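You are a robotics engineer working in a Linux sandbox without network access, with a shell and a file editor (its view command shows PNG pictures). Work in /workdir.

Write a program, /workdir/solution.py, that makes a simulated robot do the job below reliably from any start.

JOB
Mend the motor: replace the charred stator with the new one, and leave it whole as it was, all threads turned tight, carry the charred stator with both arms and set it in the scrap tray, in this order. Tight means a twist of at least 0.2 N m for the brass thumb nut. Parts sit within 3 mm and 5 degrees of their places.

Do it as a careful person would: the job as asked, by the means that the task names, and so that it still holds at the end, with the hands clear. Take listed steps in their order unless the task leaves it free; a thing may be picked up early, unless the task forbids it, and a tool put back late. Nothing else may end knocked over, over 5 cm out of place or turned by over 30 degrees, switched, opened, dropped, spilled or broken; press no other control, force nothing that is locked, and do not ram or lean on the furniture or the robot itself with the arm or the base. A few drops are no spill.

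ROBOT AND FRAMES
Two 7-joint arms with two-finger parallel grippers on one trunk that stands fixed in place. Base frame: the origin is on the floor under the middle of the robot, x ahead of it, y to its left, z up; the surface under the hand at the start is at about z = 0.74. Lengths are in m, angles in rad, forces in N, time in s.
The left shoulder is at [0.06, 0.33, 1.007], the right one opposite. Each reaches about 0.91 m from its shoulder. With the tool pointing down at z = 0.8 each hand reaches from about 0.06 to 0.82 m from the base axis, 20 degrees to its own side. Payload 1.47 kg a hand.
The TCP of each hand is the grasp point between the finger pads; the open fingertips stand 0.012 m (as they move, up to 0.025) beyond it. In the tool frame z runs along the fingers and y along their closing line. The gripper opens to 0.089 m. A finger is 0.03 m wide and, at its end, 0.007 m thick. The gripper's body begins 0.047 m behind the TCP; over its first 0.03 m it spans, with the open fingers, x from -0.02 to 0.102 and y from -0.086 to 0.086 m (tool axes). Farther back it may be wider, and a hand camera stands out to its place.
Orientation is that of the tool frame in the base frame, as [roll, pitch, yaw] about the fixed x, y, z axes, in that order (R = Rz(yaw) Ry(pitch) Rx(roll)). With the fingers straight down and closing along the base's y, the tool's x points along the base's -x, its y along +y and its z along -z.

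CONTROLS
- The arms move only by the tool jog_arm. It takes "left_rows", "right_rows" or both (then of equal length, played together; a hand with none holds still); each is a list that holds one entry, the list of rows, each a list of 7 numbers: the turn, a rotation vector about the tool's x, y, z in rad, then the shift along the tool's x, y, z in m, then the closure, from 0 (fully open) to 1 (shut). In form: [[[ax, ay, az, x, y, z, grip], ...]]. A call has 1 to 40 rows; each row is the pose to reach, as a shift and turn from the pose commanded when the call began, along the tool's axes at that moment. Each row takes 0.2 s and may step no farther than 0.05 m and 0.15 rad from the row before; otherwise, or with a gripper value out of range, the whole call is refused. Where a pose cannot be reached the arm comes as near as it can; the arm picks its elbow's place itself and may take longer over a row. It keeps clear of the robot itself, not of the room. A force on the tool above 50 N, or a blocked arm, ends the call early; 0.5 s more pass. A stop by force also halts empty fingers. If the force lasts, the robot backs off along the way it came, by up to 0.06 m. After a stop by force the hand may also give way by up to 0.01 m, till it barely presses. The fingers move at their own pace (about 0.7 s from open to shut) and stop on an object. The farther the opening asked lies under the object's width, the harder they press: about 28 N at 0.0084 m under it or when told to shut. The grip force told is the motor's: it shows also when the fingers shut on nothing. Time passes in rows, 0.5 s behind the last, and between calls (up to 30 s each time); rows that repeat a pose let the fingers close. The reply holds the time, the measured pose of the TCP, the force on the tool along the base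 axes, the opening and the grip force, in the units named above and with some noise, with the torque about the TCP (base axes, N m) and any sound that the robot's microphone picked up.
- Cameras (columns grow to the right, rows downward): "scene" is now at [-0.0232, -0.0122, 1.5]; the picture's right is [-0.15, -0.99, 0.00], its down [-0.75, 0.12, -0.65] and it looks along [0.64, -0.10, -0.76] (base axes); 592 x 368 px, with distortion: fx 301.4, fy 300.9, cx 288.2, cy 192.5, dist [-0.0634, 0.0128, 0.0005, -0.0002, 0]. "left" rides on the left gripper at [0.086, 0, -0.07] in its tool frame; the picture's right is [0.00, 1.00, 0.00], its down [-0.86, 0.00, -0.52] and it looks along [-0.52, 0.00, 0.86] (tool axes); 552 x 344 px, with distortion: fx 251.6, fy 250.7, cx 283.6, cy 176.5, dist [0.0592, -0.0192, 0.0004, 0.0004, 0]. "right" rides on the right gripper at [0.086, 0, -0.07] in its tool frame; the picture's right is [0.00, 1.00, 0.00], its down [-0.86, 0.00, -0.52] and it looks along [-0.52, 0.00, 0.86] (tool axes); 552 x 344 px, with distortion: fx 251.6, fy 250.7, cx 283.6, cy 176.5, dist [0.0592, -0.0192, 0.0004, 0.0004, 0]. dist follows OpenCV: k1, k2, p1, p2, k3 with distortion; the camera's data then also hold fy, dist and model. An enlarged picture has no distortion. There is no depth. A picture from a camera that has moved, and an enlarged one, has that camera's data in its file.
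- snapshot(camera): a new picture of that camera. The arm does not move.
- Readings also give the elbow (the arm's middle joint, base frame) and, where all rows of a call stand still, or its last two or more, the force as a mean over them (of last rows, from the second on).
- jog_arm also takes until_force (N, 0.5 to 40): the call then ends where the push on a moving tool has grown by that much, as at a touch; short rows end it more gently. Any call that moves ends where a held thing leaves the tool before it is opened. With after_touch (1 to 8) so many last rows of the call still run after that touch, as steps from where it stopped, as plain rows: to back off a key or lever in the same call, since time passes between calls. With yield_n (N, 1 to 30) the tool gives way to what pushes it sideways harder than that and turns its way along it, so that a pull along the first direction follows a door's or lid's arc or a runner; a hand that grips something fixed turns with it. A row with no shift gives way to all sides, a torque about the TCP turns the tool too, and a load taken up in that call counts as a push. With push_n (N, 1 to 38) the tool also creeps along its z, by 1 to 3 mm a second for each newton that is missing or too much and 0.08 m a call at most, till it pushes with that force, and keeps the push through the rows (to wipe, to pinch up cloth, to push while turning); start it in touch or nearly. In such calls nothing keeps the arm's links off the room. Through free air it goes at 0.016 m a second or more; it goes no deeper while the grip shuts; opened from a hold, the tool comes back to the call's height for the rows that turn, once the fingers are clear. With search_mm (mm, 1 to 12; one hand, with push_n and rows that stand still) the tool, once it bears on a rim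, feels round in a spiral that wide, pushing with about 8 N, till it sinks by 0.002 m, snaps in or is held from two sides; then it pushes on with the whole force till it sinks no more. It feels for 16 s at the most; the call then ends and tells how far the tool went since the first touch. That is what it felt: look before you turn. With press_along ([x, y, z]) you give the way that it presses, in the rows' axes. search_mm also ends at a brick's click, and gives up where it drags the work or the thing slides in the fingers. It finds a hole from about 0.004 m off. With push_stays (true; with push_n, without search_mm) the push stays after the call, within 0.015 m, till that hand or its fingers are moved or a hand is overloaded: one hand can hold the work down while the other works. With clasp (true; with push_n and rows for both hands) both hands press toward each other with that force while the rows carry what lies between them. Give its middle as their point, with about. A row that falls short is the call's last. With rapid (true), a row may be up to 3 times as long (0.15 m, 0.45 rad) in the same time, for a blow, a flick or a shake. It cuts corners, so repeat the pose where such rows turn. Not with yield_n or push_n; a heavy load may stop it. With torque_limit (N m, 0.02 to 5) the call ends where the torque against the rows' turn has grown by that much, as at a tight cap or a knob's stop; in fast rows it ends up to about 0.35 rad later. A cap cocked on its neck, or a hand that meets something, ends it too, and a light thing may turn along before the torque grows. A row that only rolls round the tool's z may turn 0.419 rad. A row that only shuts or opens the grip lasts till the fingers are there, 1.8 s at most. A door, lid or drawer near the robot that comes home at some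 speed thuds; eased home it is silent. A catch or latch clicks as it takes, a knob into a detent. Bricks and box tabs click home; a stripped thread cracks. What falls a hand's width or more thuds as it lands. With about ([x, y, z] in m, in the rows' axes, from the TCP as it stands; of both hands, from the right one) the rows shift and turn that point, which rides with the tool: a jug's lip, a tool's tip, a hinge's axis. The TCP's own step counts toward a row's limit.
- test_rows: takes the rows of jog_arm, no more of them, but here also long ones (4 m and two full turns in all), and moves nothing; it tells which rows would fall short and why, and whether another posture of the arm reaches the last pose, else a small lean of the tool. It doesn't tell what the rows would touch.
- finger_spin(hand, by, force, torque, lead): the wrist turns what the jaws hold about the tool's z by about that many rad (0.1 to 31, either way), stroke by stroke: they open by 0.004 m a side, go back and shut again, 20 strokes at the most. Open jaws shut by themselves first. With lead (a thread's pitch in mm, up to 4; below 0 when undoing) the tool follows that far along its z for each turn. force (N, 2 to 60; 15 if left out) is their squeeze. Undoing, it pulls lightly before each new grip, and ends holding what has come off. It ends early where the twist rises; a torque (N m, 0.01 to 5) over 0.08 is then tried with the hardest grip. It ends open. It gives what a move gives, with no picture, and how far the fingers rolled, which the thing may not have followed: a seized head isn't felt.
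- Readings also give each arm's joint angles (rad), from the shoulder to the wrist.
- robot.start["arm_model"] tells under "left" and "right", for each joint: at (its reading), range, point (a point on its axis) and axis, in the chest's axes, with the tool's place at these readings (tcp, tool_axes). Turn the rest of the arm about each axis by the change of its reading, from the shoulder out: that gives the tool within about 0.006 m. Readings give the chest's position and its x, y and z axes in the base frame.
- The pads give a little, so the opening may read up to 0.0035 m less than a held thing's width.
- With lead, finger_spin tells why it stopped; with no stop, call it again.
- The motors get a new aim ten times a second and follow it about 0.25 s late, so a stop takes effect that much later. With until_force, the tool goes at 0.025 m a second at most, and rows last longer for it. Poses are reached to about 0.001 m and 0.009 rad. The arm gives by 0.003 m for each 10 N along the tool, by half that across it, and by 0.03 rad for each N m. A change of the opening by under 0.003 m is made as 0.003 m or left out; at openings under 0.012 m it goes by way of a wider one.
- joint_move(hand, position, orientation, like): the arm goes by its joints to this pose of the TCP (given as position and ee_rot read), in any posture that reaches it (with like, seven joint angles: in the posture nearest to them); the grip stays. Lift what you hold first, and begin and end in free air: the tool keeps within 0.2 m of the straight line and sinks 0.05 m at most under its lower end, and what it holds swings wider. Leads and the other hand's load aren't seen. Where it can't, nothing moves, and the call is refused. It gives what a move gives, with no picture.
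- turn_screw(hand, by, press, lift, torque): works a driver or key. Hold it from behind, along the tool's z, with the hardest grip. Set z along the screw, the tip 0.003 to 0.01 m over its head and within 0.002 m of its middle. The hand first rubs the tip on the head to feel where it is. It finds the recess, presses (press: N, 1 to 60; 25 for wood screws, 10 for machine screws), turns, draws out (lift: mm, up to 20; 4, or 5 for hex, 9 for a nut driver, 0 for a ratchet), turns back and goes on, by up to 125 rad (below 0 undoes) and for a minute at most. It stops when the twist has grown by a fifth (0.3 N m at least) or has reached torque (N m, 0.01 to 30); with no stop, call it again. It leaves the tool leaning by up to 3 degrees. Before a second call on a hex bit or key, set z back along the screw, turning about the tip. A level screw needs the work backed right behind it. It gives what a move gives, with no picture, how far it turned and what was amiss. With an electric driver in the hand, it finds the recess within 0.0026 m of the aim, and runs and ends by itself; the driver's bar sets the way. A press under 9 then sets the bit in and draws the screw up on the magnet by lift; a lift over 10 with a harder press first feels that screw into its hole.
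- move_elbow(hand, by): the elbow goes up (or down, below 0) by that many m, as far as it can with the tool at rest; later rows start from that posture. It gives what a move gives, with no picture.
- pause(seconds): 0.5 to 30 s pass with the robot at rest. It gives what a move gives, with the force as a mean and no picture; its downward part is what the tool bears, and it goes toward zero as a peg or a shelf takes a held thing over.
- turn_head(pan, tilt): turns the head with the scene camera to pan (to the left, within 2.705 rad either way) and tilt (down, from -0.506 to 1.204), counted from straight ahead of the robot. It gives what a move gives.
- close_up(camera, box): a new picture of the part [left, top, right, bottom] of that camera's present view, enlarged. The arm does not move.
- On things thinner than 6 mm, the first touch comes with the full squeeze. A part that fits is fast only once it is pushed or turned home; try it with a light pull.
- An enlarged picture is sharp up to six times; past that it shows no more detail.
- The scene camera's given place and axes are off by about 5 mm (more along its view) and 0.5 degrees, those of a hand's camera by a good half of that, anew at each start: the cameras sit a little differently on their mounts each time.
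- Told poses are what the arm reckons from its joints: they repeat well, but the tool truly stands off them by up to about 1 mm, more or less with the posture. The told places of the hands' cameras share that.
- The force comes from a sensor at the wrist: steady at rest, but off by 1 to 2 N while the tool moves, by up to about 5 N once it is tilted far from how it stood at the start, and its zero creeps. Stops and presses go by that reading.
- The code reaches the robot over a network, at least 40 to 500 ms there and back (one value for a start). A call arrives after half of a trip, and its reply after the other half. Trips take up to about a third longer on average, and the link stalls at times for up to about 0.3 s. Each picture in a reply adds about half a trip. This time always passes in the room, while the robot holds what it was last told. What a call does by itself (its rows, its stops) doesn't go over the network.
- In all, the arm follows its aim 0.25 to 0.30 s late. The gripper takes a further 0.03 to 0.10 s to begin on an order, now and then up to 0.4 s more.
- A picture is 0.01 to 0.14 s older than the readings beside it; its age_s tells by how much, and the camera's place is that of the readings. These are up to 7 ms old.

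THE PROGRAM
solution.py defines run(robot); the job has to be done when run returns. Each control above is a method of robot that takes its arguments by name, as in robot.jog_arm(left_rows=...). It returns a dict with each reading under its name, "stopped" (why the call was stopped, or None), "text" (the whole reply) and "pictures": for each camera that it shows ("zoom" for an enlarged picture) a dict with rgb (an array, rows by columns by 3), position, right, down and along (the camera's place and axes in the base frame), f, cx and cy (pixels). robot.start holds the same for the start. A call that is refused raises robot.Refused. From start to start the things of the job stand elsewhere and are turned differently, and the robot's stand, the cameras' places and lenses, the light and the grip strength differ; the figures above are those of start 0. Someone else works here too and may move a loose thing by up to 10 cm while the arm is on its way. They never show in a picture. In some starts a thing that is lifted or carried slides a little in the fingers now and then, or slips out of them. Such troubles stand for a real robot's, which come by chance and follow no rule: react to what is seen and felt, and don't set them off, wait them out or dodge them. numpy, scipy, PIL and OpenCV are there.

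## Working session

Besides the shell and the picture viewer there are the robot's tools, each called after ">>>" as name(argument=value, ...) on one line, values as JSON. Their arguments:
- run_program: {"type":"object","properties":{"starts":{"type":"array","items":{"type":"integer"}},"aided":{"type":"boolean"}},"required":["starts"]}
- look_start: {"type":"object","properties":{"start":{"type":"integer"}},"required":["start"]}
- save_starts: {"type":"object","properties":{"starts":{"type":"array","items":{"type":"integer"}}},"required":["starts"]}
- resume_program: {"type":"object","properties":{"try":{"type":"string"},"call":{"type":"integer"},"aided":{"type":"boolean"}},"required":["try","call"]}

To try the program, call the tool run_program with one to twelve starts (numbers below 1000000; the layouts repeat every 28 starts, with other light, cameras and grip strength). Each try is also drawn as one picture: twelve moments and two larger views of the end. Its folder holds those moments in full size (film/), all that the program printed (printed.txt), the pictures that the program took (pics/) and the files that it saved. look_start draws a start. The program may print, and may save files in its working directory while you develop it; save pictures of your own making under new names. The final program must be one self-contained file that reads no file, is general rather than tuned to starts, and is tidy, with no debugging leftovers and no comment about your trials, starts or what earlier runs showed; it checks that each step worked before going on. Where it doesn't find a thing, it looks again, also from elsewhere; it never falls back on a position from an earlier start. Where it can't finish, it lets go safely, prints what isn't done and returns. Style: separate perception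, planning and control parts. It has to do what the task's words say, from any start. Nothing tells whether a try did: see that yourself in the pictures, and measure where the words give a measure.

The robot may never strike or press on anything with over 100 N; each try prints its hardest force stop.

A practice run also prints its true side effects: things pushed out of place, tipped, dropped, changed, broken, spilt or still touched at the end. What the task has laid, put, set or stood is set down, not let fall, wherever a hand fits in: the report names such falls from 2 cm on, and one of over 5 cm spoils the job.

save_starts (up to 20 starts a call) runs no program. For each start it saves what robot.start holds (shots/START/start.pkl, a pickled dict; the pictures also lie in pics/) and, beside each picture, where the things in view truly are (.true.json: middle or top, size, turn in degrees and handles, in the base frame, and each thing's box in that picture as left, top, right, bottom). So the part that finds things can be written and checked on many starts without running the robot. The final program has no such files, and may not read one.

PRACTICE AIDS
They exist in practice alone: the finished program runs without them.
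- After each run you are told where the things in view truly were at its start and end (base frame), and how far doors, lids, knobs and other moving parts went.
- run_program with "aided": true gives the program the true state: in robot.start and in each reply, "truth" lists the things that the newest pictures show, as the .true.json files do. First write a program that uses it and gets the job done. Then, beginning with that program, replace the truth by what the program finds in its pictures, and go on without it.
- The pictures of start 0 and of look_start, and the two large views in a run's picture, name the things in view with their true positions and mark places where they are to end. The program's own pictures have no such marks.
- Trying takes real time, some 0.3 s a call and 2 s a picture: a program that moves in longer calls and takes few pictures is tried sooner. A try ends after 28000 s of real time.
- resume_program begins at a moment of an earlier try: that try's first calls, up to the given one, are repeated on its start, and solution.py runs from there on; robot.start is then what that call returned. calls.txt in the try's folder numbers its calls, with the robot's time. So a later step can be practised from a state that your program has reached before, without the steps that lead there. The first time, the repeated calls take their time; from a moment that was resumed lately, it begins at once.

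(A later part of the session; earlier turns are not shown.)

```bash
                hold.stroke(max(last, middle - 0.85), NUT_Z, rapid=True)
            hold.regrip(middle + 0.5, NUT_Z)
            twist = max(twist, hold.twist(middle - 0.5))
            if twist > 1.2 * TIGHT:
                break
        self.release()
        if twist < TIGHT:
            print(f"Nut {index + 1} took no more than {twist:.2f} N m.")

    def scrap(self):
        self.find_tray()
        legs, _ = self.bench.plan_tray()
        self.slide_tray(legs @ self.bench.tray.axes, (0, 1), 0.006)
        place = scrap_place(self.bench.tray)
        hold = self.move_stator(lambda: at_height(self.find_stator("charred"), STAND_Z), place, OVER_TRAY_Z)
        hold.set_down(SCRAP_Z)
        self.release()
        self.bench.stators["charred"] = place
        if self.find_tray().distance(self.find_stator("charred")) > 0:
            raise Trouble("the charred stator is not in the tray")

    def put_back(self):
        """Slide the tray and the block back to where they stood, and clear the hands."""
        if np.linalg.norm(self.tray_shift) > FREE_SHIFT:
            self.slide_tray(-self.tray_shift, (1, 0), 0.018)
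        if self.block is not None:
            self.push_block(at_height(self.bench.kept["new"], BLOCK_Z), at_height(self.block, BLOCK_Z))
        self.rig.withdraw(*SIDE)

    def push_block(self, block, home):
        """Push the round block with two parted fingers, between which it finds its own way."""
        arm = self.rig.use("right")
        for _ in range(4):
            if apart(block, home) < FREE_SHIFT:
                return
            block = at_height(self.find("right", BLOCK, block), BLOCK_Z)
            heading = direction(block, home)
            start, end = [Pose(at_height(place - back * unit(heading), TABLE_Z + 0.033), heading)
                          for place, back in ((block, 0.062), (home, 0.048))]
            arm.travel(start.backed(0.04), 0.06)
            if not self.rig.play({arm: arm.line(start, 0.005)}, until_force=4):
                self.rig.play({arm: arm.line(end, 0.005)}, until_force=10)
                block = home
            self.rig.play({arm: arm.line(arm.aim.shifted(0.04 * UP - 0.01 * unit(heading)), 0.01)})
            block = self.find("right", BLOCK, block)
        raise Trouble("the block does not slide back")

    def let_go(self):
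        """Set down what is held on whatever lies under it, and clear the hands."""
        if self.hold is not None:
            if self.hold.shut:
                try:
                    self.hold.lower(self.hold.top[2] - 0.2, 3.0, 0.002)
                except Trouble:
                    pass
            self.release()
        self.rig.withdraw(*SIDE)


def run(robot):
    job = Job(robot)
    steps = job.steps()
    for index, (name, step) in enumerate(steps):
        try:
            step()
        except (Trouble, robot.Refused) as trouble:
            print(f"Could not {name}: {trouble}.")
            print("Not done: " + ", ".join(name for name, _ in steps[index:]) + ".")
            try:
                job.let_go()
            except (Trouble, robot.Refused) as trouble:
                print(f"Could not clear the hands: {trouble}.")
            return
    print("The motor is mended and the charred stator is in the scrap tray.")
E
python3 - <<'E'
s=open('/workdir/src/20_plan.py').read()
s=s.replace('''@dataclass(frozen=True)
class Pinch:''','''def calibration_pose(hand, shaft, roll):
    """A pose that points the fingers at the motor, so that it stays in view at any roll."""
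    poses = [Pose(at_height(shaft, HUB_Z), bearing(hand, shaft), lean, roll).backed(0.14)
             for lean in np.arange(0.2, 0.75, 0.05)]
    return next((pose for pose in poses if stretch(hand, pose) < REACH), poses[-1])


@dataclass(frozen=True)
class Pinch:''')
s=s.replace('''    def __init__(self, motor, stator, tray, front):
        self.motor, self.yaw, self.tray, self.front = motor, 0.0, tray, front
''','''    def __init__(self, motor, stator, tray, depth):
        self.motor, self.yaw, self.tray, self.cover = motor, 0.0, tray, None
        self.depth, self.front = depth, motor[0] - depth  # of the table before the motor; its edge
''').replace('''    def posts(self, without=None):
        """What a gripper could meet above the table."""''','''    def posts(self, *without):
        """What a gripper could meet above the table, but for the things at the given places."""''').replace("if without is None or apart(post[0], without) > 0.01]","if all(apart(post[0], place) > 0.01 for place in without)]")
s=s.replace('''        posts += [(nut, 0.012) for nut in triad(self.motor, self.yaw, NUT_Z)]
''','''        posts += [(at_height(stud, STUD_Z if index in self.parked else NUT_Z), 0.012)
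                  for index, stud in enumerate(triad(self.motor, self.yaw, 0.0))]
''')
s=s.replace('''OVER_MOTOR_Z, OVER_TRAY_Z''','''COVER_OFF_Z, BEARING_OFF_Z = SHAFT_Z + 0.012 + COVER_HEIGHT, SHAFT_Z + 0.008 + BEARING_HEIGHT
OVER_MOTOR_Z, OVER_TRAY_Z''',1)
open('/workdir/src/20_plan.py','w').write(s)
E
cat > dev/hooks.py <<'E'

# ---- development hooks (not part of the final program) ----
import time, traceback, sys, pickle
class _Log:
    f=None; n=0; job=None; truth={}
def _v(v,k=1000,d=1): return ' '.join(f'{x*k:.{d}f}' for x in np.ravel(v))
def log(*a):
    if _Log.f is None: _Log.f=open('log.txt','w')
    t=_Log.job.rig.reply.get('t',0) if _Log.job else 0
    print(f'[{_Log.n} t{t:.0f}]',*a,file=_Log.f,flush=True)
class _Robot:
    def __init__(s,r): s._r=r; s.start=r.start; s.Refused=r.Refused
    def __getattr__(s,name):
        fn=getattr(s._r,name)
        def call(**kw):
            out=fn(**kw); _Log.n+=1
            if out.get('truth') and out.get('pictures'): _Log.truth=out['truth']
            if out.get('sound'): log('SOUND',out['sound'])
            if out.get('stopped') and 'asked' not in out['stopped']: log('STOP',out['stopped'])
            odd=[k for k in out if not k.startswith(('left_','right_','chest','head')) and k not in ('t','stopped','text','pictures','truth','sound')]
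            if odd: log('ODD',{k:str(out[k])[:150] for k in odd})
            return out
        return call
def _near(p):
    T=[t for t in _Log.truth if 'centre' in t or 'top' in t]
    if not T or p is None: return ''
    t=min(T,key=lambda t:apart(t.get('centre',t.get('top')),p)); c=t.get('centre',t.get('top'))
    return f"~{t['name'][:9]} d {_v((np.array(p)-c)[:2])} z{c[2]} yaw {t.get('yaw')} tilt {t.get('tilt')}"
def _state(h):
    return f'top {_v(h.top)} h {h.heading:.2f} F {_v(h.force,1)} '+' '.join(f"{a.hand[0]}: e {_v(a.position-a.aim.position)} F {_v(a.force,1)} w {a.read('gripper_width')*1000:.1f} g {a.read('grip_force'):.0f}" for a in h.pinches)
def _wrap(cls,name,after):
    fn=getattr(cls,name)
    def w(self,*a,**k):
        try: out=fn(self,*a,**k)
        except Trouble as e:
            log(name,'RAISED',repr(e),_state(self) if cls is Hold else ''); raise
        msg=after(self,out,*a,**k)
        if msg: log(name,msg)
        return out
    setattr(cls,name,w)
_KN={v:k for k,v in list(globals().items()) if isinstance(v,tuple) and k in 'SHAFT_END NUT STUD HOLE BEARING COVER HOUSING STATOR MOTOR BLOCK'.split()}
_rs=ring_scores; _SC=[]
def ring_scores(view,rings,grid,step):
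    s=_rs(view,rings,grid,step); _SC.append(f'{_KN.get(rings,"?")[:3].lower()}{s.max():.2f}'); return s
def _sc():
    s=' '.join(_SC[-8:]); _SC.clear(); return s
_wrap(Job,'stereo',lambda s,o,arm,rings,guess,span:f"{arm.hand[0]} {_KN.get(rings)} {'None' if o is None else _v(o)+' off '+_v(o-guess)} {_near(o)} | {_sc()}")
_wrap(Job,'find_tray',lambda s,o:f'{_v(o.middle)} {np.degrees(o.yaw):.1f} {_near(o.middle)}')
_wrap(Job,'true_camera',lambda s,o,hand,**k:f'{hand} mount {_v(s.rig.arms[hand].mount)} motor {_v(s.bench.motor)} yaw {s.bench.yaw:.4f} depth {s.bench.depth:.3f} {_near(s.bench.motor)} | {_sc()}')
_wrap(Hold,'take',lambda s,o:_state(s)+' tare '+_v(s.tare,1)+' lean '+_v([p.lean for p in s.pinches.values()],1,2)+' J '+' / '.join(_v(a.read('joint angles'),1,1) for a in s.pinches))
_wrap(Hold,'lower',lambda s,o,z,*a,**k:f'{z*1000:.1f} {o} '+_state(s))
for _n in ('lift','carry','weigh','twist','comes_free'): _wrap(Hold,_n,lambda s,o,*a,**k:f"{'' if o is None else np.round(o,3)} "+_state(s))
_wrap(Hold,'stroke',lambda s,o,*a,**k:s.shut and _state(s)+' M '+_v(next(iter(s.pinches)).read('moment')[2],1,2))
_ty=triad_yaw
def triad_yaw(centre,guess,points):
    o=_ty(centre,guess,points); log('triad',_v(centre),f'{guess:.4f}',o,[None if p is None else f'{wrap(direction(centre,p)-guess,THIRD):.4f} r{apart(p,centre)*1000:.1f}' for p in points],_sc()); return o
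_init=Job.__init__; _steps=Job.steps
def _i(self,robot): _init(self,robot); _Log.job=self
Job.__init__=_i
def _s(self):
    def mk(n,f):
        def g():
            log('=====',n)
            try: f()
            except Exception: log(traceback.format_exc()); raise
            if self.bench: pickle.dump((_Log.n,{k:(v.middle,v.yaw) if isinstance(v,Tray) else v for k,v in vars(self.bench).items()},{h:a.mount for h,a in self.rig.arms.items()},self.tray_shift,self.block),open(f'state_{_Log.n}.pkl','wb'))
        return n,g
    S=_steps(self)
    return [mk(*x) for x in (globals()['ONLY'](self,S) if 'ONLY' in globals() else S)]
Job.steps=_s
_run=run
def run(robot): _run(_Robot(robot)); log('END')
E
cat > dev/g1.py <<'E'
def ONLY(job,S):
    def trial():
        top=job.stage_stator(); goal=job.bench.motor+[-0.12,-0.15,0]
        hold=job.move_stator(job.stage_stator,top+0.0,OVER_MOTOR_Z)
        hold.lower(0.885,4.0,0.004); hold.settle(); hold.feed(0.879,spiral(0.001,2),force=3.0); hold.set_down(0.874); job.release(); job.find_stator('new')
    return S[:2]+[('trial',trial)]
E
cat > mk.sh <<'E'
#!/bin/bash
cd /workdir; if [ "$1" = final ]; then cat src/*.py > solution.py; else cat src/*.py dev/hooks.py "$@" > solution.py; fi; python3 -m py_compile solution.py && python3 -m pyflakes solution.py 2>/dev/null | head; wc -l solution.py
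E
chmod +x mk.sh; ./mk.sh dev/g1.py; sed -i 's/b=Bench(m,n,tr,m\[0\]-0.195)/b=Bench(m,n,tr,0.195)/' dev/t_plan.py; python3 dev/t_plan.py | cut -c1-28,90-200 | head -12; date
```

```text
1519 solution.py
0 [0.   0.02] S0 r0.00/2.40 | l110>90 0.624 108 | r90>90 0.563 56 0.5s
1 [0. 0.] S0 r0.35/0.90 | l090>90 0.568 130 | r90>65 0.618 61 0.5s
2 [0. 0.] S0 r0.10/0.95 | r010>90 0.617 142 | r90>80 0.633 45 0.4s
3 [-0.05  0.  ] S143 r0.40/06 74 | l115>100 0.625 99 | r90>80 0.619 52 0.6s
4 [-0.07  0.  ] S32 r0.20/0.56 | l115>90 0.625 127 | r90>65 0.621 59 0.6s
5 [-0.09  0.  ] S0 r0.20/0.905 | l110>90 0.587 137 | r90>65 0.620 73 0.5s
6 [0. 0.] S0 r0.00/2.40 | r000>90 0.582 142 | r90>75 0.585 86 0.5s
7 [-0.05 -0.04] S0 r0.65/0.88 | l115>90 0.599 112 | r90>65 0.622 52 0.4s
8 [ 0.   -0.12] S0 r0.35/0.94 | l100>90 0.581 116 | r90>65 0.622 56 0.4s
9 [0. 0.] S82 r0.40/0.85 | rl115>100 0.624 102 | r90>75 0.597 61 0.7s
10 [-0.1  0. ] S146 r0.35/0. 108 | l110>105 0.625 98 | r90>75 0.622 78 0.7s
11 [0. 0.] S63 r0.10/0.95 | l110>90 0.625 128 | r90>85 0.577 58 0.7s
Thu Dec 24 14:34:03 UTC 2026
```

>>> run_program(starts=[3,7,10,0], aided=true)

```text
start 3: the program ran to its end; ended at 245 s after 116 calls; force stops 0; side effects: none; picture: runs/020_start3/film.png
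truly, at the start (base frame, m): new stator middle [0.718, -0.428, 0.814], turned -92.0 degrees; maroon top cover middle [0.705, -0.13, 0.811], turned -90.0 degrees; brass thumb nut middle [0.793, -0.13, 0.811], turned -90.0 degrees; brass thumb nut middle [0.661, -0.054, 0.811], turned -90.0 degrees; brass thumb nut middle [0.661, -0.206, 0.811], turned -90.0 degrees; charred stator middle [0.705, -0.13, 0.805], turned -90.0 degrees; scrap top [0.769, 0.155, 0.744], turned -105.0 degrees; maroon motor housing middle [0.705, -0.13, 0.775], turned -90.0 degrees; scrap tray middle [0.769, 0.155, 0.757], turned -105.0 degrees
truly, at the end (base frame, m): new stator middle [0.633, -0.314, 0.814], turned -88.0 degrees; maroon top cover middle [0.705, -0.13, 0.811], turned -90.0 degrees; brass thumb nut middle [0.793, -0.13, 0.811], turned -90.0 degrees; brass thumb nut middle [0.661, -0.054, 0.811], turned -90.0 degrees; brass thumb nut middle [0.661, -0.206, 0.811], turned -90.0 degrees; charred stator middle [0.705, -0.13, 0.805], turned -90.0 degrees; scrap top [0.722, 0.167, 0.744], turned -105.0 degrees; round stator block middle [0.633, -0.315, 0.755], turned -90.0 degrees; maroon motor housing middle [0.705, -0.13, 0.775], turned -90.0 degrees; motor leaflet middle [0.928, -0.275, 0.873], turned -89.0 degrees; round stator block middle [0.719, -0.58, 0.755], turned -91.0 degrees; drying oven timer dial middle [0.572, 0.659, 1.066], turned to 0.0 degrees (shut 0.0, open 270.0)
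truly, parts that move: drying oven timer dial turns from 0 (shut) to 270 (open) degrees: 0 at the start, 0 to 0 on the way, 0 at the end
The motor is mended and the charred stator is in the scrap tray.

start 7: the program ran to its end; ended at 183 s after 110 calls; force stops 0; side effects: none; picture: runs/020_start7/film.png
truly, at the start (base frame, m): new stator middle [0.648, -0.247, 0.814], turned -73.0 degrees; maroon top cover middle [0.705, -0.03, 0.811], turned -90.0 degrees; brass thumb nut middle [0.793, -0.03, 0.811], turned -90.0 degrees; brass thumb nut middle [0.661, 0.046, 0.811], turned -90.0 degrees; brass thumb nut middle [0.661, -0.106, 0.811], turned -90.0 degrees; charred stator middle [0.705, -0.03, 0.805], turned -90.0 degrees; scrap top [0.734, 0.317, 0.744], turned -103.0 degrees; round stator block middle [0.648, -0.247, 0.755], turned -73.0 degrees; maroon motor housing middle [0.705, -0.03, 0.775], turned -90.0 degrees
truly, at the end (base frame, m): new stator middle [0.648, -0.247, 0.814], turned -75.0 degrees; maroon top cover middle [0.705, -0.03, 0.811], turned -90.0 degrees; brass thumb nut middle [0.793, -0.03, 0.811], turned -90.0 degrees; brass thumb nut middle [0.661, 0.046, 0.811], turned -90.0 degrees; brass thumb nut middle [0.661, -0.106, 0.811], turned -90.0 degrees; charred stator middle [0.705, -0.03, 0.805], turned -90.0 degrees; scrap top [0.694, 0.274, 0.744], turned -103.0 degrees; round stator block middle [0.648, -0.247, 0.755], turned -73.0 degrees; maroon motor housing middle [0.705, -0.03, 0.775], turned -90.0 degrees; motor leaflet middle [0.927, -0.161, 0.873], turned -90.0 degrees; round stator block middle [0.778, -0.448, 0.755], turned -71.0 degrees
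The motor is mended and the charred stator is in the scrap tray.

start 10: the program ran to its end; ended at 210 s after 118 calls; force stops 0; side effects: none; picture: runs/020_start10/film.png
truly, at the start (base frame, m): new stator middle [0.707, -0.435, 0.814], turned -106.0 degrees; maroon top cover middle [0.705, -0.18, 0.811], turned -90.0 degrees; brass thumb nut middle [0.793, -0.18, 0.811], turned -90.0 degrees; brass thumb nut middle [0.661, -0.104, 0.811], turned -90.0 degrees; brass thumb nut middle [0.661, -0.256, 0.811], turned -90.0 degrees; charred stator middle [0.705, -0.18, 0.805], turned -90.0 degrees; scrap top [0.792, 0.249, 0.744], turned -63.0 degrees; maroon motor housing middle [0.705, -0.18, 0.775], turned -90.0 degrees
truly, at the end (base frame, m): new stator middle [0.596, -0.339, 0.814], turned -105.0 degrees; maroon top cover middle [0.705, -0.18, 0.811], turned -90.0 degrees; brass thumb nut middle [0.793, -0.18, 0.811], turned -90.0 degrees; brass thumb nut middle [0.661, -0.104, 0.811], turned -90.0 degrees; brass thumb nut middle [0.661, -0.256, 0.811], turned -90.0 degrees; charred stator middle [0.705, -0.18, 0.805], turned -90.0 degrees; scrap top [0.703, 0.205, 0.744], turned -63.0 degrees; round stator block middle [0.596, -0.339, 0.755], turned -105.0 degrees; maroon motor housing middle [0.705, -0.18, 0.775], turned -90.0 degrees; round stator block middle [0.627, -0.607, 0.755], turned -62.0 degrees; motor leaflet middle [0.921, -0.324, 0.873], turned -90.0 degrees; drying oven timer dial middle [0.572, 0.609, 1.066], turned to 0.0 degrees (shut 0.0, open 270.0)
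truly, parts that move: drying oven timer dial turns from 0 (shut) to 270 (open) degrees: 0 at the start, 0 to 0 on the way, 0 at the end
The motor is mended and the charred stator is in the scrap tray.

start 0: the program ran to its end; ended at 189 s after 96 calls; force stops 0; side effects: none; picture: runs/020_start0/film.png
truly, at the start (base frame, m): new stator middle [0.578, -0.356, 0.814], turned -82.0 degrees; maroon top cover middle [0.605, -0.08, 0.811], turned -90.0 degrees; brass thumb nut middle [0.693, -0.08, 0.811], turned -90.0 degrees; brass thumb nut middle [0.561, -0.004, 0.811], turned -90.0 degrees; brass thumb nut middle [0.561, -0.156, 0.811], turned -90.0 degrees; charred stator middle [0.605, -0.08, 0.805], turned -90.0 degrees; scrap top [0.59, 0.205, 0.744], turned -94.0 degrees; scrap tray middle [0.59, 0.205, 0.757], turned -94.0 degrees; maroon motor housing middle [0.605, -0.08, 0.775], turned -90.0 degrees; round stator block middle [0.578, -0.356, 0.755], turned -82.0 degrees
truly, at the end (base frame, m): new stator middle [0.578, -0.355, 0.814], turned -82.0 degrees; maroon top cover middle [0.605, -0.08, 0.811], turned -90.0 degrees; brass thumb nut middle [0.693, -0.08, 0.811], turned -90.0 degrees; brass thumb nut middle [0.561, -0.004, 0.811], turned -90.0 degrees; brass thumb nut middle [0.561, -0.156, 0.811], turned -90.0 degrees; charred stator middle [0.605, -0.08, 0.805], turned -90.0 degrees; scrap top [0.592, 0.225, 0.744], turned -94.0 degrees; round stator block middle [0.578, -0.356, 0.755], turned -82.0 degrees; maroon motor housing middle [0.605, -0.08, 0.775], turned -90.0 degrees; round stator block middle [0.669, -0.533, 0.755], turned -105.0 degrees; motor leaflet middle [0.829, -0.18, 0.873],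 turned -90.0 degrees
The motor is mended and the charred stator is in the scrap tray.
```

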